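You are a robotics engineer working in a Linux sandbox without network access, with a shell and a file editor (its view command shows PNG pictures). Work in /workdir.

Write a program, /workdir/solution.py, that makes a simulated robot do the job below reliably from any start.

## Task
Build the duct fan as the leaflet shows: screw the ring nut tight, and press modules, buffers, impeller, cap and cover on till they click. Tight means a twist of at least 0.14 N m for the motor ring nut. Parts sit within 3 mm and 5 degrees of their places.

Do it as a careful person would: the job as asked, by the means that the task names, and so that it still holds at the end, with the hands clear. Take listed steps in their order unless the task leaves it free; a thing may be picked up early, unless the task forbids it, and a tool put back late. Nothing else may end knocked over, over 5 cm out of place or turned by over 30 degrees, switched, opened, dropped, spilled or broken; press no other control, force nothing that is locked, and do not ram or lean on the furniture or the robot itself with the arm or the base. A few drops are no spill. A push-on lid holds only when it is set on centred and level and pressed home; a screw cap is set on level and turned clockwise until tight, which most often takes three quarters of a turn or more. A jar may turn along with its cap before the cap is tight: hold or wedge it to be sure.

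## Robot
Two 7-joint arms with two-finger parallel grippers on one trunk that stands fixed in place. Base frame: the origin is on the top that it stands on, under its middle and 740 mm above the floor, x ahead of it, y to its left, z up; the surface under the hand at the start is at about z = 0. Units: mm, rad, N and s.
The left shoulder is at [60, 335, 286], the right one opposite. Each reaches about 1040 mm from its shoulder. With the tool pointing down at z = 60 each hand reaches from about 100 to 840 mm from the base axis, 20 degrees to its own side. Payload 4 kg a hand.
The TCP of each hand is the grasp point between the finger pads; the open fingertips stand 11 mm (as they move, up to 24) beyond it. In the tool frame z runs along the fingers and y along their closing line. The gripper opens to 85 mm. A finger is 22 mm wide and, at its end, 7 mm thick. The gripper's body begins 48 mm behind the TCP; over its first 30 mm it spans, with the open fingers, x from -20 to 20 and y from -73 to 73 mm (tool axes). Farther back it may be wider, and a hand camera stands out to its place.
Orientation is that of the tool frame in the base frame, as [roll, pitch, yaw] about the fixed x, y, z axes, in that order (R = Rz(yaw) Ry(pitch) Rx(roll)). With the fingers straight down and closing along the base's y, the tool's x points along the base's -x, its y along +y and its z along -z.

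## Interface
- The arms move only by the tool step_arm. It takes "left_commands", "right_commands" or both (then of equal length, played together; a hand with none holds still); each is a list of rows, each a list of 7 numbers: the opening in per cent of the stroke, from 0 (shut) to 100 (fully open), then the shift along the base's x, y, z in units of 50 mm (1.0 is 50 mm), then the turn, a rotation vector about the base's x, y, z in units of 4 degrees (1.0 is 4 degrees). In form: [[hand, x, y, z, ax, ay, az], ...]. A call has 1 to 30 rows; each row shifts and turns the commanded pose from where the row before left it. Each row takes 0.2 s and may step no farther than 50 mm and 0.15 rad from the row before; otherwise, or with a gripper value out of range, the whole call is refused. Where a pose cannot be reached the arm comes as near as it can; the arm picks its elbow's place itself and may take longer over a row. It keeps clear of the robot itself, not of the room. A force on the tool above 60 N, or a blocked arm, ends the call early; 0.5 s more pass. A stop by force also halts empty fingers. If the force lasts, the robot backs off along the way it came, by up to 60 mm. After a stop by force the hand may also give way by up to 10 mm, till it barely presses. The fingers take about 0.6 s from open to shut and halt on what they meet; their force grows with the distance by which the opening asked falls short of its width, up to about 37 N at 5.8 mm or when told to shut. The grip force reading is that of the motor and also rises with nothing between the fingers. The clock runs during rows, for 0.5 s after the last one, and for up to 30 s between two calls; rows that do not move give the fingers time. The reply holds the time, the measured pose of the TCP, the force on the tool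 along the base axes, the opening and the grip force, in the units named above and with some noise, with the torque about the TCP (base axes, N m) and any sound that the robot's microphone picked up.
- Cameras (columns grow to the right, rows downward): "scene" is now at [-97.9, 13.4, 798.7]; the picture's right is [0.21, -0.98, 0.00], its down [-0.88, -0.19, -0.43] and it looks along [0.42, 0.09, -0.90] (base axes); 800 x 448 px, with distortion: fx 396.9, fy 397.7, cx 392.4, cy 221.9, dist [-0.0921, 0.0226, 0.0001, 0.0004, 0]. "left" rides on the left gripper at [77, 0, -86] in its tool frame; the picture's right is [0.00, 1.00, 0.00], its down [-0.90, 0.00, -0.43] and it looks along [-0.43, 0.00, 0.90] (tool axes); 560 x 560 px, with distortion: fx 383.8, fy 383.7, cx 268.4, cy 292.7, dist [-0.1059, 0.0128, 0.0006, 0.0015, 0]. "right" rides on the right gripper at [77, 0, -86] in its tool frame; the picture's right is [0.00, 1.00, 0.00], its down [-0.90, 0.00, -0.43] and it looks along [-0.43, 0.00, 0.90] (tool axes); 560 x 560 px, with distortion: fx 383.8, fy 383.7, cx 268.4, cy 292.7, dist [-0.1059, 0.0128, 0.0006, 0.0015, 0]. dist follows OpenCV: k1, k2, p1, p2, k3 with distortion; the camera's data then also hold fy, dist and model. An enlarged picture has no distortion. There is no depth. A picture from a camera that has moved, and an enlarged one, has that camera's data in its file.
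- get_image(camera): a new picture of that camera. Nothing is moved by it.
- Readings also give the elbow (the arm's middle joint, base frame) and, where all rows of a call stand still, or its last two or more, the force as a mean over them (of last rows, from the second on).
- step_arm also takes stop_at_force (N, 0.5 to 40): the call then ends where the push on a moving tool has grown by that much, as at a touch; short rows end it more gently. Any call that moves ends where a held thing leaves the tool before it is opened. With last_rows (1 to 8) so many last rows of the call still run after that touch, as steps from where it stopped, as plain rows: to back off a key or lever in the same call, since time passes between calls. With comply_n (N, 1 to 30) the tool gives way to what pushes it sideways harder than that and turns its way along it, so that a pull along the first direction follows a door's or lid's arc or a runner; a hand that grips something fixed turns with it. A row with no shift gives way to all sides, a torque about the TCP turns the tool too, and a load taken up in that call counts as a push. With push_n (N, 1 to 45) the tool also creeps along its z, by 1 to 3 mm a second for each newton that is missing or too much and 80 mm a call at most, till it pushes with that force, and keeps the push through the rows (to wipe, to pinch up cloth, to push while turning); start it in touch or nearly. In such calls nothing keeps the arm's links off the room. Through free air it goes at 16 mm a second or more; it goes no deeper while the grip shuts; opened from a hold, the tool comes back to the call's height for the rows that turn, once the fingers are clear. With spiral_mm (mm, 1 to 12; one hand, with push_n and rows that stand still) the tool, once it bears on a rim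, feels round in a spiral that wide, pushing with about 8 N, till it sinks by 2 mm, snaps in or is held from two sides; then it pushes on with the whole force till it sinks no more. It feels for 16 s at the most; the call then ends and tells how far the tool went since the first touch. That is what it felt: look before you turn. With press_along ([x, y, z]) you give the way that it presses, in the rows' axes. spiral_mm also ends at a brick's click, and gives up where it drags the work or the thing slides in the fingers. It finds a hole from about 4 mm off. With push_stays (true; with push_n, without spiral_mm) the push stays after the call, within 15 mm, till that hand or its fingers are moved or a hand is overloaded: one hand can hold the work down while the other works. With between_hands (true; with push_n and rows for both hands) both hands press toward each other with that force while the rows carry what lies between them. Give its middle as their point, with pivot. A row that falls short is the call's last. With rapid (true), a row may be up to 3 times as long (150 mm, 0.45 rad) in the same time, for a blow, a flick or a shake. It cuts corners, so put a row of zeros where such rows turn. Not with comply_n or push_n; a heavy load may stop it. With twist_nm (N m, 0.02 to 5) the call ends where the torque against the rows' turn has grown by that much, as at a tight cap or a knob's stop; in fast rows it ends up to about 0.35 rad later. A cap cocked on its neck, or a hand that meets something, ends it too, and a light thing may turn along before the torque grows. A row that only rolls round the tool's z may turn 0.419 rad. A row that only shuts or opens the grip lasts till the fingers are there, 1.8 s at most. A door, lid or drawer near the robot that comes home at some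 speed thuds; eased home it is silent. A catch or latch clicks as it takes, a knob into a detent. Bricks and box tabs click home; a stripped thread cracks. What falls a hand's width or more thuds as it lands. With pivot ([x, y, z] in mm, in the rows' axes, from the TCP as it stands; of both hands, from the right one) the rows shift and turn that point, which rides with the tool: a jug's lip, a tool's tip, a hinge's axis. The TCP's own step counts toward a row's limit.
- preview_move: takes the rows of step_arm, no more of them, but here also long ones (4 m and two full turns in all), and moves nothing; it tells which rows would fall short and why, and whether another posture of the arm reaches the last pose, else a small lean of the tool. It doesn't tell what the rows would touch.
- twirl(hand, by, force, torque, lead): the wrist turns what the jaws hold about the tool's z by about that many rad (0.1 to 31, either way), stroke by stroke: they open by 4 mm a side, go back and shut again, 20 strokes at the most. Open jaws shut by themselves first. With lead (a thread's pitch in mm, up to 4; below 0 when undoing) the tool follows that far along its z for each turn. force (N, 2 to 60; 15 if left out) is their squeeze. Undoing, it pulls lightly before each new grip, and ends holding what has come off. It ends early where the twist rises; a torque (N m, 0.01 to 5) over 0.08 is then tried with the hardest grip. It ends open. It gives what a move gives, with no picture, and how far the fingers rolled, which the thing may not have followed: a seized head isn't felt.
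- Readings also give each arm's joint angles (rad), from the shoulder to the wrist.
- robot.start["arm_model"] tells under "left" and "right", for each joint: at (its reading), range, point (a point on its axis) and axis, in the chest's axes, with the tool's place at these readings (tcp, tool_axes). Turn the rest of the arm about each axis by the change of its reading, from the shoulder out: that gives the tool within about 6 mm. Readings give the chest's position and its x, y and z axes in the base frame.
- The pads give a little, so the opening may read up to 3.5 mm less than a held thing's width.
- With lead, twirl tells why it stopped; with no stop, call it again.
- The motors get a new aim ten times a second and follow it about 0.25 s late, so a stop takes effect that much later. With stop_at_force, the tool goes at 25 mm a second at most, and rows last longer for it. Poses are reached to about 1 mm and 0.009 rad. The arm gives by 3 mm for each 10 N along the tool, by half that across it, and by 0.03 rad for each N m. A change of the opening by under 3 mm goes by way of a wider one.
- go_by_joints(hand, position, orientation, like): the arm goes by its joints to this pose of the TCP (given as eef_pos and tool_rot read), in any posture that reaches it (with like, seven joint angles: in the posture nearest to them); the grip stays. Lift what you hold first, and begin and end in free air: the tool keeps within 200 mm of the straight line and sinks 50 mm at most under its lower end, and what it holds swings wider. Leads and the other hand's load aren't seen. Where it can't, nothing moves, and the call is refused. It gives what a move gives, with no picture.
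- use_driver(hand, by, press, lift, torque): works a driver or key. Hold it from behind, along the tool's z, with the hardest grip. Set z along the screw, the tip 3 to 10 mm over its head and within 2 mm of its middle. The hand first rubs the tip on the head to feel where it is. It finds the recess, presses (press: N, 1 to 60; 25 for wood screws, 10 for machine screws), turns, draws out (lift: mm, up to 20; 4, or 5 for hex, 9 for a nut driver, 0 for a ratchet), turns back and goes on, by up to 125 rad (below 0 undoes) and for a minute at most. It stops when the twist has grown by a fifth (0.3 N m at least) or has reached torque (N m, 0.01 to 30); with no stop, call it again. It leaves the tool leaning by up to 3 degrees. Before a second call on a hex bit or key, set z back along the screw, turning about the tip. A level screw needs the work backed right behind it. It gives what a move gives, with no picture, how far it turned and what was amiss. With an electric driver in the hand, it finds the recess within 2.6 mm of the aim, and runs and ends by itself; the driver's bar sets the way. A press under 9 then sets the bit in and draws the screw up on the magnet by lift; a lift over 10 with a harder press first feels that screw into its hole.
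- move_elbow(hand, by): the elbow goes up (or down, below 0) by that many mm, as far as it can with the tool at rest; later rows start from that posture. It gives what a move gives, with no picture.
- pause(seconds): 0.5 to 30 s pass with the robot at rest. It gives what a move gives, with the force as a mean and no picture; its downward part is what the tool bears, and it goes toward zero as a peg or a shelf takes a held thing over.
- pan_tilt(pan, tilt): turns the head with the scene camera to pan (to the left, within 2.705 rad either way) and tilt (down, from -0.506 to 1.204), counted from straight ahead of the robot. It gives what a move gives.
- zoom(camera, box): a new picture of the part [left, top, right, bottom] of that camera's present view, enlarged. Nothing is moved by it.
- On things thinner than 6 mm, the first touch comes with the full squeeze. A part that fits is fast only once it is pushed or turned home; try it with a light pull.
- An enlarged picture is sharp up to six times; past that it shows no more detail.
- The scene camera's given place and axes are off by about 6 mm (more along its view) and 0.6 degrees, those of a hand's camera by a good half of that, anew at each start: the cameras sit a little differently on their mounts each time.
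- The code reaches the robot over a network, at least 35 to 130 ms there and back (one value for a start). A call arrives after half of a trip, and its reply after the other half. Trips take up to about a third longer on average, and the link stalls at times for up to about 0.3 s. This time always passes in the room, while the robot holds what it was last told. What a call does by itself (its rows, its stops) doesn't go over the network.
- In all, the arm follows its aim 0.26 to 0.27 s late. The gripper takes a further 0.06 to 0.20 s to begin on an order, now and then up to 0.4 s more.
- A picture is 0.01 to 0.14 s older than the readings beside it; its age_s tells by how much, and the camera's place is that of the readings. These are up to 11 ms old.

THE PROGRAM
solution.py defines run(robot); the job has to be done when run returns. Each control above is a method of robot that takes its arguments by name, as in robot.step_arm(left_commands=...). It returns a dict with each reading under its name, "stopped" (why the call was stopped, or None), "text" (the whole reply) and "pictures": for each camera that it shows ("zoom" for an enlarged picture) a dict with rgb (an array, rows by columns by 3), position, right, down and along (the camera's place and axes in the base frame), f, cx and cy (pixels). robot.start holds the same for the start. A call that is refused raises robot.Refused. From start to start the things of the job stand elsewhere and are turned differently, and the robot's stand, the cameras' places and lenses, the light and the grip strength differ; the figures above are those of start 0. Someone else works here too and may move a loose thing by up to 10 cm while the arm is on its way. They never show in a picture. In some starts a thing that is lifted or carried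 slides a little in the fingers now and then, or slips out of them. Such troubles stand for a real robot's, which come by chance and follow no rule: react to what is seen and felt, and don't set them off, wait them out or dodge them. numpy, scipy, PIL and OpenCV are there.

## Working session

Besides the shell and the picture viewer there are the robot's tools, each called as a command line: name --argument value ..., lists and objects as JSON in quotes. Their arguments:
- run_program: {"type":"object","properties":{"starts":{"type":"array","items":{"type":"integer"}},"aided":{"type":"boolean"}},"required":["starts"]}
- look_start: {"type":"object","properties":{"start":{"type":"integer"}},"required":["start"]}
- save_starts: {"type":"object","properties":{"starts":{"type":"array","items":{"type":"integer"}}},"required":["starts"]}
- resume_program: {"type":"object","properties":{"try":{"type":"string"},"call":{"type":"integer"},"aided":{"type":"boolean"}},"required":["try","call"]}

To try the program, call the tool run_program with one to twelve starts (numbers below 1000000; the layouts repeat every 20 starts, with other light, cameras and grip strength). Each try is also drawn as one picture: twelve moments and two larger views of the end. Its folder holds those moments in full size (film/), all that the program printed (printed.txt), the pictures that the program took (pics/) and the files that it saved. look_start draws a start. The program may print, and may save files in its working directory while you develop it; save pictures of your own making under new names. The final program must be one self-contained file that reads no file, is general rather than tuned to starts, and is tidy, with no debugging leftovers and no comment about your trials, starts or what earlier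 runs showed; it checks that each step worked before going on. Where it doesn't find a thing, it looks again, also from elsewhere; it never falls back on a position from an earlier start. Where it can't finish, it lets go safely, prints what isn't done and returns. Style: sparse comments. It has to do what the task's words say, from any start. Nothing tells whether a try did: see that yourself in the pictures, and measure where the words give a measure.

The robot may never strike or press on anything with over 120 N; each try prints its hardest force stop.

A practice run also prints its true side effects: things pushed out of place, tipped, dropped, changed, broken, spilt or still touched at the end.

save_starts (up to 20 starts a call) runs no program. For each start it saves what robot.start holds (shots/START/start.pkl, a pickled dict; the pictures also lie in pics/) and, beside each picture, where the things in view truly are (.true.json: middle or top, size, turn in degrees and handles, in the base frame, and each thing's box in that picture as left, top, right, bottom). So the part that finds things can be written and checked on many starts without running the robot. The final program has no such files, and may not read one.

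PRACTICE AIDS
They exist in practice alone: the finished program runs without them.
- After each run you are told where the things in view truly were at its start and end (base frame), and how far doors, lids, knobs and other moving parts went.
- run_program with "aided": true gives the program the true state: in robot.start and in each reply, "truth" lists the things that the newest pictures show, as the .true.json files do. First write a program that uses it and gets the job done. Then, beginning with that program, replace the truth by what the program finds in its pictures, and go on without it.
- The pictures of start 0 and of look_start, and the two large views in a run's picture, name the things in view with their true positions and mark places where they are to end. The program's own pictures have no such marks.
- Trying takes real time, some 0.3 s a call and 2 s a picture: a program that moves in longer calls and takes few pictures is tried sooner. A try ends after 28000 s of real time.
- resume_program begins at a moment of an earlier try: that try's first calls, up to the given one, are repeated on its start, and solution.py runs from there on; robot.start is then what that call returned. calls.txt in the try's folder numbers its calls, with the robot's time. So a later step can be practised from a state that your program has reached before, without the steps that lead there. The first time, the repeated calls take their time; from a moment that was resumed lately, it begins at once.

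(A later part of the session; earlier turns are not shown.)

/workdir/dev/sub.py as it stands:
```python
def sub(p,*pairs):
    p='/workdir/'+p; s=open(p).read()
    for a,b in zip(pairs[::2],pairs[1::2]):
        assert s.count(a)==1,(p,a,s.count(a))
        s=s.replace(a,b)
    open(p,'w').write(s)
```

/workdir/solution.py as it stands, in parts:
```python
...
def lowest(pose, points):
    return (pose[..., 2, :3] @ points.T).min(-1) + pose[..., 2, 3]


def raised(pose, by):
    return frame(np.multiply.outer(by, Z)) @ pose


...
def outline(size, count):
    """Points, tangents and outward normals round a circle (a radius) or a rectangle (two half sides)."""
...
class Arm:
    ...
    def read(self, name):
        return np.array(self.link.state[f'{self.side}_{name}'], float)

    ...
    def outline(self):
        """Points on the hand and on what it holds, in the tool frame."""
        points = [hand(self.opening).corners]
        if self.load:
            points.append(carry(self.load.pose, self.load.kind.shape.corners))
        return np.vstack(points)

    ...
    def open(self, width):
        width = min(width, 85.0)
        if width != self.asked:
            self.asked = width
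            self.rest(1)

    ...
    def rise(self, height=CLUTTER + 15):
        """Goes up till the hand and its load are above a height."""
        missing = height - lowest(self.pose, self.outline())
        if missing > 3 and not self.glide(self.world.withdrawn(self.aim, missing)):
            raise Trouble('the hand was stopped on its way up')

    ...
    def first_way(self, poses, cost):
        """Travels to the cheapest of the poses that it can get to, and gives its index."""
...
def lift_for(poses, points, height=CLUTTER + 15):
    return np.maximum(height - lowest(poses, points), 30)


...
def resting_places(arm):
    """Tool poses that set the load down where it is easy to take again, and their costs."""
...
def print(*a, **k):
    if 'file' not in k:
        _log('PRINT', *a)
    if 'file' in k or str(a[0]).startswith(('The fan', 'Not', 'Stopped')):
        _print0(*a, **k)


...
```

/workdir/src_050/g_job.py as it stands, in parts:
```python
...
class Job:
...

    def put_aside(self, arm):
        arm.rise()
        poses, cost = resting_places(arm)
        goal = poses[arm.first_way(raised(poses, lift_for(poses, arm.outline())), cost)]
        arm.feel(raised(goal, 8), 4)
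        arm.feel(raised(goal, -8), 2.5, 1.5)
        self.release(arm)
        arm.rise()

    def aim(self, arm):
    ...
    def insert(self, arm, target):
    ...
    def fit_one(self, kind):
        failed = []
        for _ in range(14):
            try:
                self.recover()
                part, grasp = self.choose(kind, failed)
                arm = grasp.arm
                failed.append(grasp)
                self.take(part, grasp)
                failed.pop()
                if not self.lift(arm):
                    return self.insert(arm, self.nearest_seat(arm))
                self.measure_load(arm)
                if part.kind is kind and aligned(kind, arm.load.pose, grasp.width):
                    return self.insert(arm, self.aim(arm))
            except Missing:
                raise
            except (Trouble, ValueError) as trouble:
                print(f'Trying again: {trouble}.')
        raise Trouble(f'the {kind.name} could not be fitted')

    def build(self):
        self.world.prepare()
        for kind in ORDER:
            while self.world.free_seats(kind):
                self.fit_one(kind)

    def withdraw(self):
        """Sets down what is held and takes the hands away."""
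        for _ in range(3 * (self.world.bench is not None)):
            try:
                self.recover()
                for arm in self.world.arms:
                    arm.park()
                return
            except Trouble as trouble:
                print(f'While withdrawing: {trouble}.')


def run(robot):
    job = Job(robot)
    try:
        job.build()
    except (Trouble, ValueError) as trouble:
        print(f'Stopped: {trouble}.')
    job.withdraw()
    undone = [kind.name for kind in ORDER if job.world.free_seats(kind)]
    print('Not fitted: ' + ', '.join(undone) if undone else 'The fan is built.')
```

run_program --starts '[179,180,181,182,183,184,185,186]' --aided true

```text
start 179: the program ran to its end; ended at 1012 s after 505 calls; force stops 0; side effects: none; picture: runs/050_start179/film.png
truly, at the start (base frame, mm): fan motor middle [486.0, 109.0, 49.0], turned -119.0 degrees; air guide ring middle [267.0, 196.0, 28.0], turned -3.0 degrees; motor ring nut middle [512.0, 6.0, 16.0], turned 119.0 degrees; timer module middle [294.0, -290.0, 21.0], turned -108.0 degrees; humidity module middle [410.0, -448.0, 9.0], turned 14.0 degrees; terminal block middle [535.0, -242.0, 21.0], turned -122.0 degrees; rubber buffer middle [242.0, -289.0, 17.0], turned 28.0 degrees; rubber buffer middle [463.0, -149.0, 17.0], turned -168.0 degrees; rubber buffer middle [427.0, -149.0, 17.0], turned -3.0 degrees; rubber buffer middle [155.0, -263.0, 8.0], turned -180.0 degrees; fan impeller middle [580.0, -333.0, 17.0], turned 159.0 degrees; shaft cap middle [162.0, 47.0, 8.0], turned 64.0 degrees; fan grille cover middle [274.0, 416.0, 45.0], turned -82.0 degrees; fan housing middle [325.0, 25.0, 44.0], turned -90.0 degrees; duct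 fan work board middle [375.0, 25.0, 34.0], turned -90.0 degrees; duct fan leaflet middle [675.0, 34.0, 133.0], turned -91.0 degrees
truly, at the end (base frame, mm): fan motor middle [325.0, 25.0, 72.0], turned -150.0 degrees; air guide ring middle [326.0, 25.0, 87.0], turned -3.0 degrees; motor ring nut middle [325.0, 25.0, 72.0], turned -163.0 degrees; timer module middle [325.0, 92.0, 80.0], turned -90.0 degrees; humidity module middle [325.0, -42.0, 80.0], turned -90.0 degrees; terminal block middle [392.0, 25.0, 80.0], turned -90.0 degrees; rubber buffer middle [391.0, 91.0, 76.0], turned 17.0 degrees; rubber buffer middle [391.0, -41.0, 76.0], turned -40.0 degrees; rubber buffer middle [259.0, 91.0, 76.0], turned -6.0 degrees; fan impeller middle [325.0, 25.0, 92.0], turned -106.0 degrees; fan grille cover middle [325.0, 25.0, 104.0], turned -180.0 degrees
The fan is built.
calls 505 pics 99 cpu 95 MB 332

start 180: the program ran to its end; ended at 1160 s after 585 calls; force stops 0; side effects: none; picture: runs/050_start180/film.png
truly, at the start (base frame, mm): fan motor middle [369.0, -73.0, 49.0], turned -131.0 degrees; air guide ring middle [498.0, 235.0, 28.0], turned -80.0 degrees; motor ring nut middle [183.0, -204.0, 13.0], turned 102.0 degrees; timer module middle [187.0, -307.0, 18.0], turned 124.0 degrees; humidity module middle [181.0, 34.0, 16.0], turned 62.0 degrees; terminal block middle [452.0, -298.0, 21.0], turned -56.0 degrees; rubber buffer middle [218.0, -105.0, 17.0], turned -13.0 degrees; rubber buffer middle [457.0, 13.0, 17.0], turned -8.0 degrees; rubber buffer middle [312.0, -80.0, 17.0], turned 173.0 degrees; rubber buffer middle [394.0, -292.0, 17.0], turned 81.0 degrees; fan impeller middle [310.0, -177.0, 21.0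], turned 61.0 degrees; shaft cap middle [208.0, 272.0, 17.0], turned 57.0 degrees; fan grille cover middle [241.0, 451.0, 45.0], turned -117.0 degrees; fan housing middle [325.0, 125.0, 44.0], turned -90.0 degrees; duct fan work board middle [375.0, 125.0, 34.0], turned -90.0 degrees; duct fan leaflet middle [670.0, 125.0, 133.0], turned -90.0 degrees
truly, at the end (base frame, mm): fan motor middle [325.0, 126.0, 72.0], turned -86.0 degrees; air guide ring middle [324.0, 125.0, 87.0], turned -85.0 degrees; motor ring nut middle [325.0, 126.0, 72.0], turned -33.0 degrees; timer module middle [325.0, 193.0, 80.0], turned 90.0 degrees; humidity module middle [325.0, 59.0, 80.0], turned 90.0 degrees; terminal block middle [392.0, 126.0, 80.0], turned -90.0 degrees; rubber buffer middle [259.0, 192.0, 76.0], turned -50.0 degrees; rubber buffer middle [259.0, 60.0, 76.0], turned -145.0 degrees; fan impeller middle [325.0, 126.0, 92.0], turned 117.0 degrees; fan grille cover middle [325.0, 126.0, 104.0], turned -180.0 degrees
The fan is built.
calls 585 pics 110 cpu 130 MB 384

start 181: the program ran to its end; ended at 1137 s after 563 calls; force stops 0; side effects: none; picture: runs/050_start181/film.png
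truly, at the start (base frame, mm): fan motor middle [521.0, 110.0, 49.0], turned -58.0 degrees; air guide ring middle [491.0, -9.0, 28.0], turned -91.0 degrees; motor ring nut middle [260.0, -140.0, 16.0], turned -90.0 degrees; timer module middle [174.0, -234.0, 9.0], turned -3.0 degrees; humidity module middle [427.0, -303.0, 21.0], turned 135.0 degrees; terminal block middle [388.0, -396.0, 21.0], turned -179.0 degrees; rubber buffer middle [267.0, -200.0, 17.0], turned -168.0 degrees; rubber buffer middle [98.0, 11.0, 8.0], turned 47.0 degrees; rubber buffer middle [177.0, -300.0, 8.0], turned 68.0 degrees; rubber buffer middle [566.0, -375.0, 8.0], turned 66.0 degrees; fan impeller middle [483.0, -209.0, 21.0], turned -63.0 degrees; shaft cap middle [412.0, -124.0, 17.0], turned 174.0 degrees; fan grille cover middle [412.0, 367.0, 45.0], turned 170.0 degrees; fan housing middle [325.0, 25.0, 44.0], turned -90.0 degrees; duct fan work board middle [375.0, 25.0, 34.0], turned -90.0 degrees; duct fan leaflet middle [680.0, 52.0, 133.0], turned -91.0 degrees
truly, at the end (base frame, mm): fan motor middle [325.0, 25.0, 72.0], turned -58.0 degrees; air guide ring middle [325.0, 25.0, 87.0], turned -59.0 degrees; motor ring nut middle [325.0, 25.0, 72.0], turned 179.0 degrees; timer module middle [324.0, 92.0, 80.0], turned 90.0 degrees; humidity module middle [325.0, -42.0, 80.0], turned 90.0 degrees; terminal block middle [392.0, 25.0, 80.0], turned -90.0 degrees; rubber buffer middle [390.0, 91.0, 76.0], turned -167.0 degrees; rubber buffer middle [259.0, -41.0, 76.0], turned 93.0 degrees; rubber buffer middle [258.0, 91.0, 76.0], turned 113.0 degrees; fan impeller middle [325.0, 25.0, 92.0], turned 7.0 degrees; shaft cap middle [325.0, 25.0, 112.0], turned -170.0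 degrees; fan grille cover middle [325.0, 25.0, 104.0], turned 90.0 degrees
The fan is built.
calls 563 pics 107 cpu 100 MB 342

start 182: the program ran to its end; ended at 911 s after 454 calls; force stops 0; side effects: none; picture: runs/050_start182/film.png
truly, at the start (base frame, mm): fan motor middle [171.0, -111.0, 44.0], turned -107.0 degrees; air guide ring middle [475.0, 195.0, 28.0], turned -90.0 degrees; motor ring nut middle [274.0, -179.0, 16.0], turned -77.0 degrees; timer module middle [381.0, -432.0, 19.0], turned -166.0 degrees; humidity module middle [213.0, -193.0, 21.0], turned -90.0 degrees; terminal block middle [443.0, -363.0, 21.0], turned 1.0 degrees; rubber buffer middle [244.0, -286.0, 17.0], turned -17.0 degrees; rubber buffer middle [525.0, -292.0, 17.0], turned -106.0 degrees; rubber buffer middle [183.0, -266.0, 8.0], turned -23.0 degrees; rubber buffer middle [320.0, -92.0, 17.0], turned 67.0 degrees; fan impeller middle [397.0, -197.0, 21.0], turned 95.0 degrees; shaft cap middle [443.0, 93.0, 17.0], turned -98.0 degrees; fan grille cover middle [413.0, 373.0, 45.0], turned -84.0 degrees; fan housing middle [325.0, 25.0, 44.0], turned -90.0 degrees; duct fan work board middle [375.0, 25.0, 34.0], turned -90.0 degrees; duct fan leaflet middle [670.0, 25.0, 133.0], turned -90.0 degrees
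truly, at the end (base frame, mm): fan motor middle [324.0, 26.0, 72.0], turned -92.0 degrees; air guide ring middle [324.0, 26.0, 87.0], turned -91.0 degrees; motor ring nut middle [324.0, 25.0, 72.0], turned -127.0 degrees; timer module middle [324.0, 92.0, 80.0], turned -89.0 degrees; humidity module middle [324.0, -42.0, 80.0], turned -90.0 degrees; terminal block middle [391.0, 25.0, 80.0], turned 90.0 degrees; rubber buffer middle [258.0, 91.0, 76.0], turned -123.0 degrees; rubber buffer middle [258.0, -41.0, 76.0], turned 23.0 degrees; rubber buffer middle [390.0, 91.0, 76.0], turned 24.0 degrees; fan impeller middle [324.0, 26.0, 92.0], turned 157.0 degrees; shaft cap middle [324.0, 26.0, 112.0], turned -98.0 degrees; fan grille cover middle [324.0, 25.0, 104.0], turned -90.0 degrees
The fan is built.
calls 454 pics 91 cpu 115 MB 346

start 183: the program ran to its end; ended at 990 s after 508 calls; force stops 0; side effects: none; picture: runs/050_start183/film.png
truly, at the start (base frame, mm): fan motor middle [518.0, -161.0, 49.0], turned -93.0 degrees; air guide ring middle [428.0, 383.0, 28.0], turned 88.0 degrees; motor ring nut middle [98.0, 205.0, 7.0], turned 59.0 degrees; timer module middle [117.0, -4.0, 12.0], turned -29.0 degrees; humidity module middle [180.0, 233.0, 16.0], turned -92.0 degrees; terminal block middle [348.0, -236.0, 17.0], turned -141.0 degrees; rubber buffer middle [91.0, -62.0, 8.0], turned -156.0 degrees; rubber buffer middle [362.0, -161.0, 17.0], turned 78.0 degrees; rubber buffer middle [255.0, -173.0, 17.0], turned 152.0 degrees; rubber buffer middle [292.0, -2.0, 17.0], turned 170.0 degrees; fan impeller middle [445.0, 65.0, 21.0], turned -4.0 degrees; shaft cap middle [500.0, 223.0, 17.0], turned -149.0 degrees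; fan grille cover middle [219.0, 502.0, 45.0], turned -121.0 degrees; fan housing middle [325.0, 225.0, 44.0], turned -90.0 degrees; duct fan work board middle [375.0, 225.0, 34.0], turned -90.0 degrees; duct fan leaflet middle [678.0, 239.0, 133.0], turned -91.0 degrees
truly, at the end (base frame, mm): air guide ring middle [325.0, 225.0, 87.0], turned 119.0 degrees; motor ring nut middle [325.0, 225.0, 72.0], turned -71.0 degrees; timer module middle [325.0, 292.0, 80.0], turned -90.0 degrees; humidity module middle [325.0, 158.0, 80.0], turned -90.0 degrees; rubber buffer middle [259.0, 159.0, 76.0], turned -120.0 degrees; rubber buffer middle [259.0, 291.0, 76.0], turned 169.0 degrees; fan impeller middle [325.0, 225.0, 92.0], turned -6.0 degrees; shaft cap middle [325.0, 225.0, 112.0], turned -178.0 degrees; fan grille cover middle [325.0, 225.0, 104.0], turned -180.0 degrees
The fan is built.
calls 508 pics 99 cpu 95 MB 357

start 184: the program ran to its end; ended at 856 s after 442 calls; force stops 0; side effects: none; picture: runs/050_start184/film.png
truly, at the start (base frame, mm): fan motor middle [244.0, -267.0, 49.0], turned -28.0 degrees; air guide ring middle [374.0, 260.0, 28.0], turned 1.0 degrees; motor ring nut middle [395.0, -275.0, 16.0], turned -106.0 degrees; timer module middle [118.0, -5.0, 12.0], turned 69.0 degrees; humidity module middle [123.0, -120.0, 12.0], turned -121.0 degrees; terminal block middle [452.0, 105.0, 21.0], turned -67.0 degrees; rubber buffer middle [495.0, -260.0, 17.0], turned -94.0 degrees; rubber buffer middle [340.0, -198.0, 17.0], turned 62.0 degrees; rubber buffer middle [527.0, -316.0, 17.0], turned -23.0 degrees; rubber buffer middle [491.0, -370.0, 17.0], turned 130.0 degrees; fan impeller middle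 [406.0, -92.0, 21.0], turned 55.0 degrees; shaft cap middle [521.0, -30.0, 17.0], turned 130.0 degrees; fan grille cover middle [308.0, 473.0, 45.0], turned -134.0 degrees; fan housing middle [325.0, 75.0, 44.0], turned -90.0 degrees; duct fan leaflet middle [674.0, 68.0, 133.0], turned -91.0 degrees; duct fan work board middle [375.0, 75.0, 34.0], turned -90.0 degrees
truly, at the end (base frame, mm): air guide ring middle [325.0, 75.0, 87.0], turned -14.0 degrees; motor ring nut middle [325.0, 76.0, 72.0], turned -138.0 degrees; timer module middle [324.0, 143.0, 80.0], turned 90.0 degrees; humidity module middle [325.0, 9.0, 80.0], turned -90.0 degrees; terminal block middle [392.0, 76.0, 80.0], turned -89.0 degrees; rubber buffer middle [259.0, 9.0, 76.0], turned -29.0 degrees; rubber buffer middle [258.0, 141.0, 76.0], turned 34.0 degrees; rubber buffer middle [390.0, 142.0, 76.0], turned 95.0 degrees; fan impeller middle [325.0, 76.0, 92.0], turned 91.0 degrees; shaft cap middle [325.0, 76.0, 112.0], turned 164.0 degrees; fan grille cover middle [325.0, 76.0, 104.0], turned 90.0 degrees
The fan is built.
calls 442 pics 93 cpu 75 MB 341

start 185: the program ran to its end; ended at 1036 s after 539 calls; force stops 0; side effects: none; picture: runs/050_start185/film.png
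truly, at the start (base frame, mm): fan motor middle [468.0, -354.0, 49.0], turned 123.0 degrees; air guide ring middle [300.0, 132.0, 28.0], turned -171.0 degrees; motor ring nut middle [46.0, -124.0, 7.0], turned 75.0 degrees; timer module middle [419.0, -74.0, 21.0], turned 30.0 degrees; humidity module middle [350.0, -485.0, 17.0], turned 10.0 degrees; terminal block middle [412.0, -229.0, 21.0], turned -116.0 degrees; rubber buffer middle [399.0, -175.0, 17.0], turned 140.0 degrees; rubber buffer middle [469.0, -420.0, 17.0], turned -165.0 degrees; rubber buffer middle [132.0, -283.0, 8.0], turned -29.0 degrees; rubber buffer middle [232.0, -140.0, 17.0], turned -60.0 degrees; fan impeller middle [236.0, -293.0, 21.0], turned -15.0 degrees; shaft cap middle [429.0, 260.0, 17.0], turned 168.0 degrees; fan grille cover middle [254.0, 349.0, 45.0], turned 87.0 degrees; fan housing middle [275.0, -25.0, 44.0], turned -90.0 degrees; duct fan work board middle [325.0, -25.0, 34.0], turned -90.0 degrees; duct fan leaflet middle [620.0, -25.0, 133.0], turned -90.0 degrees
truly, at the end (base frame, mm): fan motor middle [276.0, -26.0, 72.0], turned -134.0 degrees; air guide ring middle [276.0, -26.0, 87.0], turned -169.0 degrees; motor ring nut middle [276.0, -26.0, 72.0], turned 114.0 degrees; timer module middle [276.0, 41.0, 80.0], turned 90.0 degrees; humidity module middle [276.0, -93.0, 80.0], turned 90.0 degrees; terminal block middle [343.0, -26.0, 80.0], turned -90.0 degrees; rubber buffer middle [342.0, -92.0, 76.0], turned 165.0 degrees; rubber buffer middle [342.0, 40.0, 76.0], turned -98.0 degrees; fan impeller middle [276.0, -26.0, 92.0], turned -36.0 degrees; shaft cap middle [276.0, -26.0, 112.0], turned 168.0 degrees; fan grille cover middle [276.0, -26.0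, 104.0], turned 0.0 degrees
The fan is built.
calls 539 pics 108 cpu 89 MB 332

start 186: the program ran to its end; ended at 1018 s after 543 calls; force stops 0; side effects: none; picture: runs/050_start186/film.png
truly, at the start (base frame, mm): fan motor middle [363.0, -413.0, 49.0], turned -29.0 degrees; air guide ring middle [475.0, 195.0, 28.0], turned -90.0 degrees; motor ring nut middle [167.0, -111.0, 7.0], turned 2.0 degrees; timer module middle [451.0, -421.0, 21.0], turned 69.0 degrees; humidity module middle [325.0, -183.0, 21.0], turned 83.0 degrees; terminal block middle [490.0, -7.0, 21.0], turned 0.0 degrees; rubber buffer middle [237.0, -437.0, 8.0], turned 180.0 degrees; rubber buffer middle [181.0, -321.0, 8.0], turned 157.0 degrees; rubber buffer middle [300.0, -254.0, 17.0], turned 63.0 degrees; rubber buffer middle [445.0, -233.0, 17.0], turned 156.0 degrees; fan impeller middle [514.0, -319.0, 21.0], turned 117.0 degrees; shaft cap middle [503.0, 281.0, 17.0], turned 48.0 degrees; fan grille cover middle [248.0, 355.0, 45.0], turned -168.0 degrees; duct fan leaflet middle [682.0, 42.0, 133.0], turned -90.0 degrees; fan housing middle [325.0, 25.0, 44.0], turned -90.0 degrees; duct fan work board middle [375.0, 25.0, 34.0], turned -90.0 degrees
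truly, at the end (base frame, mm): air guide ring middle [325.0, 25.0, 87.0], turned -103.0 degrees; motor ring nut middle [325.0, 25.0, 72.0], turned -59.0 degrees; timer module middle [324.0, 92.0, 80.0], turned 90.0 degrees; humidity module middle [325.0, -42.0, 80.0], turned 90.0 degrees; terminal block middle [392.0, 25.0, 80.0], turned 90.0 degrees; rubber buffer middle [391.0, -41.0, 76.0], turned -112.0 degrees; rubber buffer middle [259.0, -41.0, 76.0], turned 115.0 degrees; rubber buffer middle [258.0, 91.0, 76.0], turned 169.0 degrees; fan impeller middle [325.0, 25.0, 92.0], turned -143.0 degrees; shaft cap middle [325.0, 25.0, 112.0], turned -27.0 degrees; fan grille cover middle [325.0, 25.0, 104.0], turned -180.0 degrees
The fan is built.
calls 543 pics 107 cpu 88 MB 335
```

```bash
cd /workdir; for s in 179 180 181 182 183 184 185 186; do echo == $s; grep -E 'PRINT|leant|REFUSED|fall short|seen False|screwed' runs/050_start$s/log.txt | cut -c1-190; done; cat runs/050_start179/printed.txt | head; ls runs/050_start179 | grep -v '^d[0-9]'
```

```text
== 179
[ 110 t= 326.8 cpu=   34] = screwed, missing (np.float64(0.3808558964801563), np.float64(7.681869644381848), 23.771)
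[ 505 t=1011.8 cpu=   95] PRINT The fan is built.
== 180
[  81 t= 182.1 cpu=   48] PRINT Trying again: the part is not between the fingers.
[ 159 t= 432.0 cpu=   66] = screwed, missing (np.float64(0.6629427963564325), np.float64(5.561268025576666), 20.403)
[ 176 t= 459.8 cpu=   69] PRINT Trying again: the terminal block is no longer where it was.
[ 585 t=1159.8 cpu=  130] PRINT The fan is built.
== 181
[ 116 t= 333.6 cpu=   37] = screwed, missing (np.float64(-0.713302452894581), np.float64(4.886570344416043), 20.543)
[ 563 t=1137.0 cpu=  100] PRINT The fan is built.
== 182
[ 137 t= 399.3 cpu=   78] = screwed, missing (np.float64(0.6085302624108522), np.float64(5.118609031636382), 20.473000000000003)
[ 454 t= 911.3 cpu=  115] PRINT The fan is built.
== 183
[ 113 t= 313.7 cpu=   42] = screwed, missing (np.float64(-0.3028795922744649), np.float64(5.393803623610324), 20.333)
[ 175 t= 425.1 cpu=   53]    REFUSED go_by_joints {'hand': 'right', 'position': '[178. 233. 139.]'} go_by_joints was refused: it found no way there; nothing moved
[ 177 t= 426.7 cpu=   53]    REFUSED go_by_joints {'hand': 'right', 'position': '[178. 233. 139.]'} go_by_joints was refused: it found no way there; nothing moved
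[ 179 t= 428.6 cpu=   53]    REFUSED go_by_joints {'hand': 'right', 'position': '[178. 233. 139.]'} go_by_joints was refused: it found no way there; nothing moved
[ 234 t= 532.7 cpu=   59] PRINT Trying again: the timer module is no longer where it was.
[ 508 t= 990.0 cpu=   95] PRINT The fan is built.
== 184
[ 109 t= 327.4 cpu=   37] = screwed, missing (np.float64(-0.30846395681906813), np.float64(5.287336852907529), 20.124)
[ 442 t= 856.3 cpu=   75] PRINT The fan is built.
== 185
[ 130 t= 369.9 cpu=   38] = screwed, missing (np.float64(-0.26846870738600614), np.float64(8.126291117766087), 24.294999999999998)
[ 510 t= 988.8 cpu=   85] PRINT Trying again: the part is not between the fingers.
[ 539 t=1036.2 cpu=   89] PRINT The fan is built.
== 186
[ 107 t= 303.8 cpu=   35] = screwed, missing (np.float64(0.25928109358702045), np.float64(5.158652167351221), 20.368)
[ 305 t= 622.9 cpu=   56] PRINT Trying again: the fingers did not close on the rubber buffer.
[ 320 t= 651.1 cpu=   57] PRINT Trying again: the part is not between the fingers.
[ 339 t= 688.5 cpu=   60] PRINT Trying again: the part is not between the fingers.
[ 543 t=1017.5 cpu=   88] PRINT The fan is built.
The fan is built.
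calls 505 pics 99 cpu 95 MB 332
calls.txt
film
film.png
kept.pkl
log.txt
pics
printed.txt
solution.py
```

```bash
cd /workdir; export OMP_NUM_THREADS=1
python3 - <<'E'
import sys
sys.path.insert(0,'dev')
from sub import sub
sub('src/g_job.py', '''    def put_aside(self, arm):
        arm.rise()
        poses, cost = resting_places(arm)
        goal = poses[arm.first_way(raised(poses, lift_for(poses, arm.outline())), cost)]
''', '''    def put_aside(self, arm):
        """Sets the load down on a free spot or, if the arm gets to none, straight below."""
        arm.rise()
        poses, cost = resting_places(arm)
        try:
            goal = poses[arm.first_way(raised(poses, lift_for(poses, arm.outline())), cost)]
        except Blocked:
            goal = raised(arm.aim, 6 - lowest(arm.pose, arm.outline()))
''')
sub('src/g_job.py', '''        job.build()
    except (Trouble, ValueError) as trouble:''', '''        job.build()
    except Exception as trouble:''')
sub('src/g_job.py', '''            except Trouble as trouble:
                print(f'While withdrawing''', '''            except (Trouble, ValueError) as trouble:
                print(f'While withdrawing''')
E
dev/build.sh final; wc -l solution.py; awk 'length>120' solution.py; grep -n 'DEV\|dbg\|truth\|open(' solution.py | grep -v 'arm.open\|def open\|self.open'
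python3 - <<'E'
import ast,re,collections
s=open('/workdir/solution.py').read(); t=ast.parse(s)
names=[n.name for n in ast.walk(t) if isinstance(n,(ast.FunctionDef,ast.ClassDef))]+[x.id for n in t.body if isinstance(n,ast.Assign) for tt in n.targets for x in ast.walk(tt) if isinstance(x,ast.Name)]
attrs=[x.attr for n in ast.walk(t) if isinstance(n,ast.Assign) for tt in n.targets for x in ast.walk(tt) if isinstance(x,ast.Attribute)]
w=collections.Counter(re.findall(r'\w+',s))
print('once:',[n for n in set(names+attrs) if w[n]<2])
for f in ast.walk(t):
    if isinstance(f,ast.FunctionDef):
        loads={x.id for x in ast.walk(f) if isinstance(x,ast.Name) and isinstance(x.ctx,ast.Load)}
        st={x.id for x in ast.walk(f) if isinstance(x,ast.Name) and isinstance(x.ctx,ast.Store)}|{a.arg for a in f.args.args}
        u=st-loads-{'_','self'}
        if u: print(f.name,u)
E
grep -n '#' solution.py
```

```text
1859 solution.py
once: ['run']
edges {'eyes'}
31:# ---------------------------------------------------------------- geometry
251:# ---------------------------------------------------------------- the things
351:# Logarithmic red and blue against green, and the range of brightness against that of the board.
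382:CLUTTER = 100  # no loose part stands higher
385:# ---------------------------------------------------------------- pictures
747:# ---------------------------------------------------------------- the robot
1070:# ---------------------------------------------------------------- the workplace
1372:# ---------------------------------------------------------------- choosing how to hold and where to put
1374:PLAY = 8  # the fingers open by this much more than a part's width to leave it
1570:# ---------------------------------------------------------------- the job
1575:TWIST = 0.28  # N m, twice what counts as tight
```

run_program --starts '[207,208,209,210,211,212]'

```text
start 207: the program ran to its end; ended at 1138 s after 595 calls; force stops 0; side effects: none; picture: runs/051_start207/film.png
truly, at the start (base frame, mm): fan motor middle [575.0, -241.0, 44.0], turned -155.0 degrees; air guide ring middle [477.0, 344.0, 28.0], turned 18.0 degrees; motor ring nut middle [181.0, 231.0, 12.0], turned 117.0 degrees; timer module middle [394.0, -238.0, 21.0], turned 156.0 degrees; humidity module middle [527.0, 68.0, 21.0], turned -140.0 degrees; terminal block middle [198.0, -360.0, 9.0], turned 16.0 degrees; rubber buffer middle [262.0, -105.0, 17.0], turned 126.0 degrees; rubber buffer middle [344.0, -313.0, 17.0], turned 167.0 degrees; rubber buffer middle [255.0, -335.0, 8.0], turned 13.0 degrees; rubber buffer middle [463.0, -44.0, 17.0], turned 45.0 degrees; fan impeller middle [178.0, -144.0, 18.0], turned 85.0 degrees; shaft cap middle [475.0, 182.0, 17.0], turned 82.0 degrees; fan grille cover middle [255.0, 440.0, 45.0], turned -80.0 degrees; fan housing middle [325.0, 125.0, 44.0], turned -90.0 degrees; duct fan work board middle [375.0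, 125.0, 34.0], turned -90.0 degrees; duct fan leaflet middle [675.0, 110.0, 133.0], turned -91.0 degrees
truly, at the end (base frame, mm): fan motor middle [325.0, 126.0, 72.0], turned -158.0 degrees; air guide ring middle [325.0, 127.0, 87.0], turned 18.0 degrees; motor ring nut middle [325.0, 126.0, 72.0], turned -122.0 degrees; timer module middle [325.0, 193.0, 80.0], turned -90.0 degrees; humidity module middle [325.0, 59.0, 80.0], turned -90.0 degrees; terminal block middle [392.0, 126.0, 80.0], turned -89.0 degrees; rubber buffer middle [391.0, 192.0, 76.0], turned 142.0 degrees; rubber buffer middle [259.0, 192.0, 76.0], turned 51.0 degrees; rubber buffer middle [259.0, 60.0, 76.0], turned 111.0 degrees; rubber buffer middle [391.0, 60.0, 76.0], turned 71.0 degrees; fan impeller middle [325.0, 126.0, 92.0], turned 105.0 degrees; shaft cap middle [325.0, 126.0, 112.0], turned 68.0 degrees; fan grille cover middle [325.0, 126.0, 104.0], turned -90.0 degrees
Trying again: the humidity module is no longer where it was.
Trying again: the part is not between the fingers.
Trying again: the part is not between the fingers.
The fan is built.

start 208: the program ran to its end; ended at 1172 s after 624 calls; force stops 0; side effects: none; picture: runs/051_start208/film.png
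truly, at the start (base frame, mm): fan motor middle [473.0, 219.0, 49.0], turned -64.0 degrees; air guide ring middle [490.0, 315.0, 28.0], turned -179.0 degrees; motor ring nut middle [284.0, 261.0, 16.0], turned 107.0 degrees; timer module middle [173.0, 157.0, 16.0], turned 99.0 degrees; humidity module middle [276.0, -255.0, 21.0], turned -52.0 degrees; terminal block middle [226.0, -285.0, 21.0], turned -112.0 degrees; rubber buffer middle [208.0, -139.0, 17.0], turned -88.0 degrees; rubber buffer middle [80.0, -97.0, 8.0], turned -179.0 degrees; rubber buffer middle [184.0, -158.0, 8.0], turned -90.0 degrees; rubber buffer middle [494.0, -296.0, 17.0], turned -105.0 degrees; fan impeller middle [489.0, -183.0, 21.0], turned -92.0 degrees; shaft cap middle [141.0, 86.0, 8.0], turned 41.0 degrees; fan grille cover middle [236.0, 443.0, 45.0], turned 30.0 degrees; fan housing middle [325.0, 125.0, 44.0], turned -90.0 degrees; duct fan work board middle [375.0, 125.0, 34.0], turned -90.0 degrees; duct fan leaflet middle [676.0, 123.0, 133.0], turned -91.0 degrees
truly, at the end (base frame, mm): fan motor middle [324.0, 126.0, 72.0], turned -113.0 degrees; air guide ring middle [324.0, 125.0, 87.0], turned -178.0 degrees; motor ring nut middle [324.0, 126.0, 72.0], turned 155.0 degrees; timer module middle [324.0, 193.0, 80.0], turned 90.0 degrees; humidity module middle [324.0, 59.0, 80.0], turned -90.0 degrees; terminal block middle [391.0, 126.0, 80.0], turned -90.0 degrees; rubber buffer middle [390.0, 192.0, 76.0], turned 143.0 degrees; rubber buffer middle [258.0, 192.0, 76.0], turned -159.0 degrees; fan impeller middle [324.0, 126.0, 92.0], turned -23.0 degrees; fan grille cover middle [324.0, 126.0, 104.0], turned -90.0 degrees
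The fan is built.

start 209: the program ran to its end; ended at 997 s after 517 calls; force stops 0; side effects: none; picture: runs/051_start209/film.png
truly, at the start (base frame, mm): fan motor middle [277.0, -421.0, 49.0], turned -71.0 degrees; air guide ring middle [490.0, 268.0, 28.0], turned 127.0 degrees; motor ring nut middle [460.0, -421.0, 16.0], turned -169.0 degrees; timer module middle [388.0, -98.0, 21.0], turned 54.0 degrees; humidity module middle [450.0, -275.0, 21.0], turned -143.0 degrees; terminal block middle [205.0, -173.0, 21.0], turned -9.0 degrees; rubber buffer middle [325.0, -233.0, 17.0], turned -44.0 degrees; rubber buffer middle [570.0, -271.0, 8.0], turned 134.0 degrees; rubber buffer middle [450.0, -35.0, 17.0], turned 165.0 degrees; rubber buffer middle [454.0, -77.0, 17.0], turned -74.0 degrees; fan impeller middle [251.0, -301.0, 21.0], turned 179.0 degrees; shaft cap middle [517.0, -28.0, 17.0], turned -109.0 degrees; fan grille cover middle [278.0, 316.0, 45.0], turned 76.0 degrees; fan housing middle [325.0, 25.0, 44.0], turned -90.0 degrees; duct fan work board middle [375.0, 25.0, 34.0], turned -90.0 degrees; duct fan leaflet middle [679.0, 23.0, 133.0], turned -90.0 degrees
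truly, at the end (base frame, mm): air guide ring middle [326.0, 25.0, 87.0], turned 52.0 degrees; motor ring nut middle [326.0, 25.0, 72.0], turned -160.0 degrees; timer module middle [326.0, 92.0, 80.0], turned 90.0 degrees; humidity module middle [326.0, -42.0, 80.0], turned -90.0 degrees; terminal block middle [393.0, 25.0, 80.0], turned 90.0 degrees; rubber buffer middle [392.0, 91.0, 76.0], turned -59.0 degrees; rubber buffer middle [260.0, 92.0, 76.0], turned 159.0 degrees; rubber buffer middle [260.0, -40.0, 76.0], turned -126.0 degrees; rubber buffer middle [392.0, -41.0, 76.0], turned 56.0 degrees; fan impeller middle [326.0, 25.0, 92.0], turned -106.0 degrees; shaft cap middle [326.0, 25.0, 112.0], turned -110.0 degrees; fan grille cover middle [326.0, 25.0, 104.0], turned 0.0 degrees
Trying again: the rubber buffer is no longer where it was.
The fan is built.

start 210: the program ran to its end; ended at 970 s after 501 calls; force stops 0; side effects: none; picture: runs/051_start210/film.png
truly, at the start (base frame, mm): fan motor middle [173.0, -126.0, 44.0], turned -165.0 degrees; air guide ring middle [427.0, 198.0, 28.0], turned 98.0 degrees; motor ring nut middle [208.0, -411.0, 15.0], turned 1.0 degrees; timer module middle [312.0, -273.0, 21.0], turned 17.0 degrees; humidity module middle [467.0, 11.0, 21.0], turned 12.0 degrees; terminal block middle [509.0, -372.0, 21.0], turned 107.0 degrees; rubber buffer middle [323.0, -203.0, 17.0], turned 105.0 degrees; rubber buffer middle [291.0, -350.0, 17.0], turned 165.0 degrees; rubber buffer middle [405.0, -402.0, 17.0], turned -70.0 degrees; rubber buffer middle [202.0, -357.0, 17.0], turned 179.0 degrees; fan impeller middle [569.0, -271.0, 19.0], turned -142.0 degrees; shaft cap middle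 [523.0, 64.0, 17.0], turned 156.0 degrees; fan grille cover middle [285.0, 412.0, 45.0], turned 145.0 degrees; fan housing middle [325.0, 25.0, 44.0], turned -90.0 degrees; duct fan leaflet middle [681.0, 53.0, 133.0], turned -90.0 degrees; duct fan work board middle [375.0, 25.0, 34.0], turned -90.0 degrees
truly, at the end (base frame, mm): air guide ring middle [326.0, 24.0, 87.0], turned 52.0 degrees; motor ring nut middle [326.0, 25.0, 72.0], turned 80.0 degrees; timer module middle [326.0, 92.0, 80.0], turned 90.0 degrees; humidity module middle [326.0, -42.0, 80.0], turned -90.0 degrees; terminal block middle [393.0, 25.0, 80.0], turned 90.0 degrees; rubber buffer middle [392.0, 91.0, 76.0], turned 115.0 degrees; rubber buffer middle [260.0, -41.0, 76.0], turned -112.0 degrees; rubber buffer middle [260.0, 91.0, 76.0], turned -98.0 degrees; fan impeller middle [326.0, 25.0, 92.0], turned -115.0 degrees; shaft cap middle [326.0, 25.0, 112.0], turned 155.0 degrees; fan grille cover middle [326.0, 25.0, 104.0], turned 90.0 degrees
The fan is built.

start 211: the program ran to its end; ended at 938 s after 502 calls; force stops 0; side effects: none; picture: runs/051_start211/film.png
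truly, at the start (base frame, mm): fan motor middle [501.0, 65.0, 49.0], turned -46.0 degrees; air guide ring middle [472.0, 206.0, 28.0], turned 29.0 degrees; motor ring nut middle [147.0, 90.0, 7.0], turned -165.0 degrees; timer module middle [125.0, -203.0, 12.0], turned 147.0 degrees; humidity module middle [539.0, -142.0, 21.0], turned 38.0 degrees; terminal block middle [347.0, -411.0, 21.0], turned -3.0 degrees; rubber buffer middle [364.0, -132.0, 17.0], turned -142.0 degrees; rubber buffer middle [253.0, -422.0, 17.0], turned 103.0 degrees; rubber buffer middle [481.0, -78.0, 17.0], turned -79.0 degrees; rubber buffer middle [183.0, -360.0, 8.0], turned 41.0 degrees; fan impeller middle [222.0, -139.0, 21.0], turned -63.0 degrees; shaft cap middle [433.0, 308.0, 17.0], turned -54.0 degrees; fan grille cover middle [261.0, 399.0, 45.0], turned -118.0 degrees; fan housing middle [325.0, 25.0, 44.0], turned -90.0 degrees; duct fan work board middle [375.0, 25.0, 34.0], turned -90.0 degrees; duct fan leaflet middle [677.0, 35.0, 133.0], turned -91.0 degrees
truly, at the end (base frame, mm): fan motor middle [325.0, 24.0, 72.0], turned -46.0 degrees; air guide ring middle [324.0, 23.0, 87.0], turned 18.0 degrees; motor ring nut middle [324.0, 24.0, 72.0], turned 61.0 degrees; timer module middle [324.0, 91.0, 80.0], turned 90.0 degrees; humidity module middle [324.0, -43.0, 80.0], turned 90.0 degrees; terminal block middle [391.0, 24.0, 80.0], turned 90.0 degrees; rubber buffer middle [258.0, -42.0, 76.0], turned -145.0 degrees; rubber buffer middle [258.0, 90.0, 76.0], turned -80.0 degrees; fan impeller middle [325.0, 24.0, 92.0], turned -27.0 degrees; shaft cap middle [325.0, 24.0, 112.0], turned -114.0 degrees; fan grille cover middle [324.0, 24.0, 104.0], turned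 -180.0 degrees
Trying again: the motor is no longer where it was.
The fan is built.

start 212: the program ran to its end; ended at 894 s after 481 calls; force stops 0; side effects: none; picture: runs/051_start212/film.png
truly, at the start (base frame, mm): fan motor middle [429.0, -393.0, 49.0], turned -148.0 degrees; air guide ring middle [485.0, 88.0, 28.0], turned 11.0 degrees; motor ring nut middle [350.0, -358.0, 16.0], turned 84.0 degrees; timer module middle [365.0, -275.0, 21.0], turned -116.0 degrees; humidity module middle [239.0, -411.0, 21.0], turned 120.0 degrees; terminal block middle [442.0, -329.0, 21.0], turned 78.0 degrees; rubber buffer middle [374.0, -92.0, 17.0], turned -109.0 degrees; rubber buffer middle [252.0, -342.0, 17.0], turned 96.0 degrees; rubber buffer middle [452.0, -47.0, 17.0], turned -93.0 degrees; rubber buffer middle [296.0, -258.0, 17.0], turned -115.0 degrees; fan impeller middle [204.0, -184.0, 21.0], turned 162.0 degrees; shaft cap middle [493.0, 214.0, 17.0], turned -5.0 degrees; fan grille cover middle [315.0, 442.0, 45.0], turned -123.0 degrees; fan housing middle [325.0, 25.0, 44.0], turned -90.0 degrees; duct fan leaflet middle [671.0, 37.0, 133.0], turned -91.0 degrees; duct fan work board middle [375.0, 25.0, 34.0], turned -90.0 degrees
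truly, at the end (base frame, mm): air guide ring middle [325.0, 24.0, 87.0], turned 11.0 degrees; motor ring nut middle [325.0, 24.0, 72.0], turned 43.0 degrees; timer module middle [325.0, 91.0, 80.0], turned -90.0 degrees; humidity module middle [325.0, -43.0, 80.0], turned 90.0 degrees; terminal block middle [392.0, 24.0, 80.0], turned 90.0 degrees; rubber buffer middle [259.0, 90.0, 76.0], turned -65.0 degrees; rubber buffer middle [259.0, -42.0, 76.0], turned -49.0 degrees; fan impeller middle [325.0, 24.0, 92.0], turned -151.0 degrees; shaft cap middle [325.0, 24.0, 112.0], turned -5.0 degrees; fan grille cover middle [325.0, 24.0, 104.0], turned -180.0 degrees
The fan is built.
```

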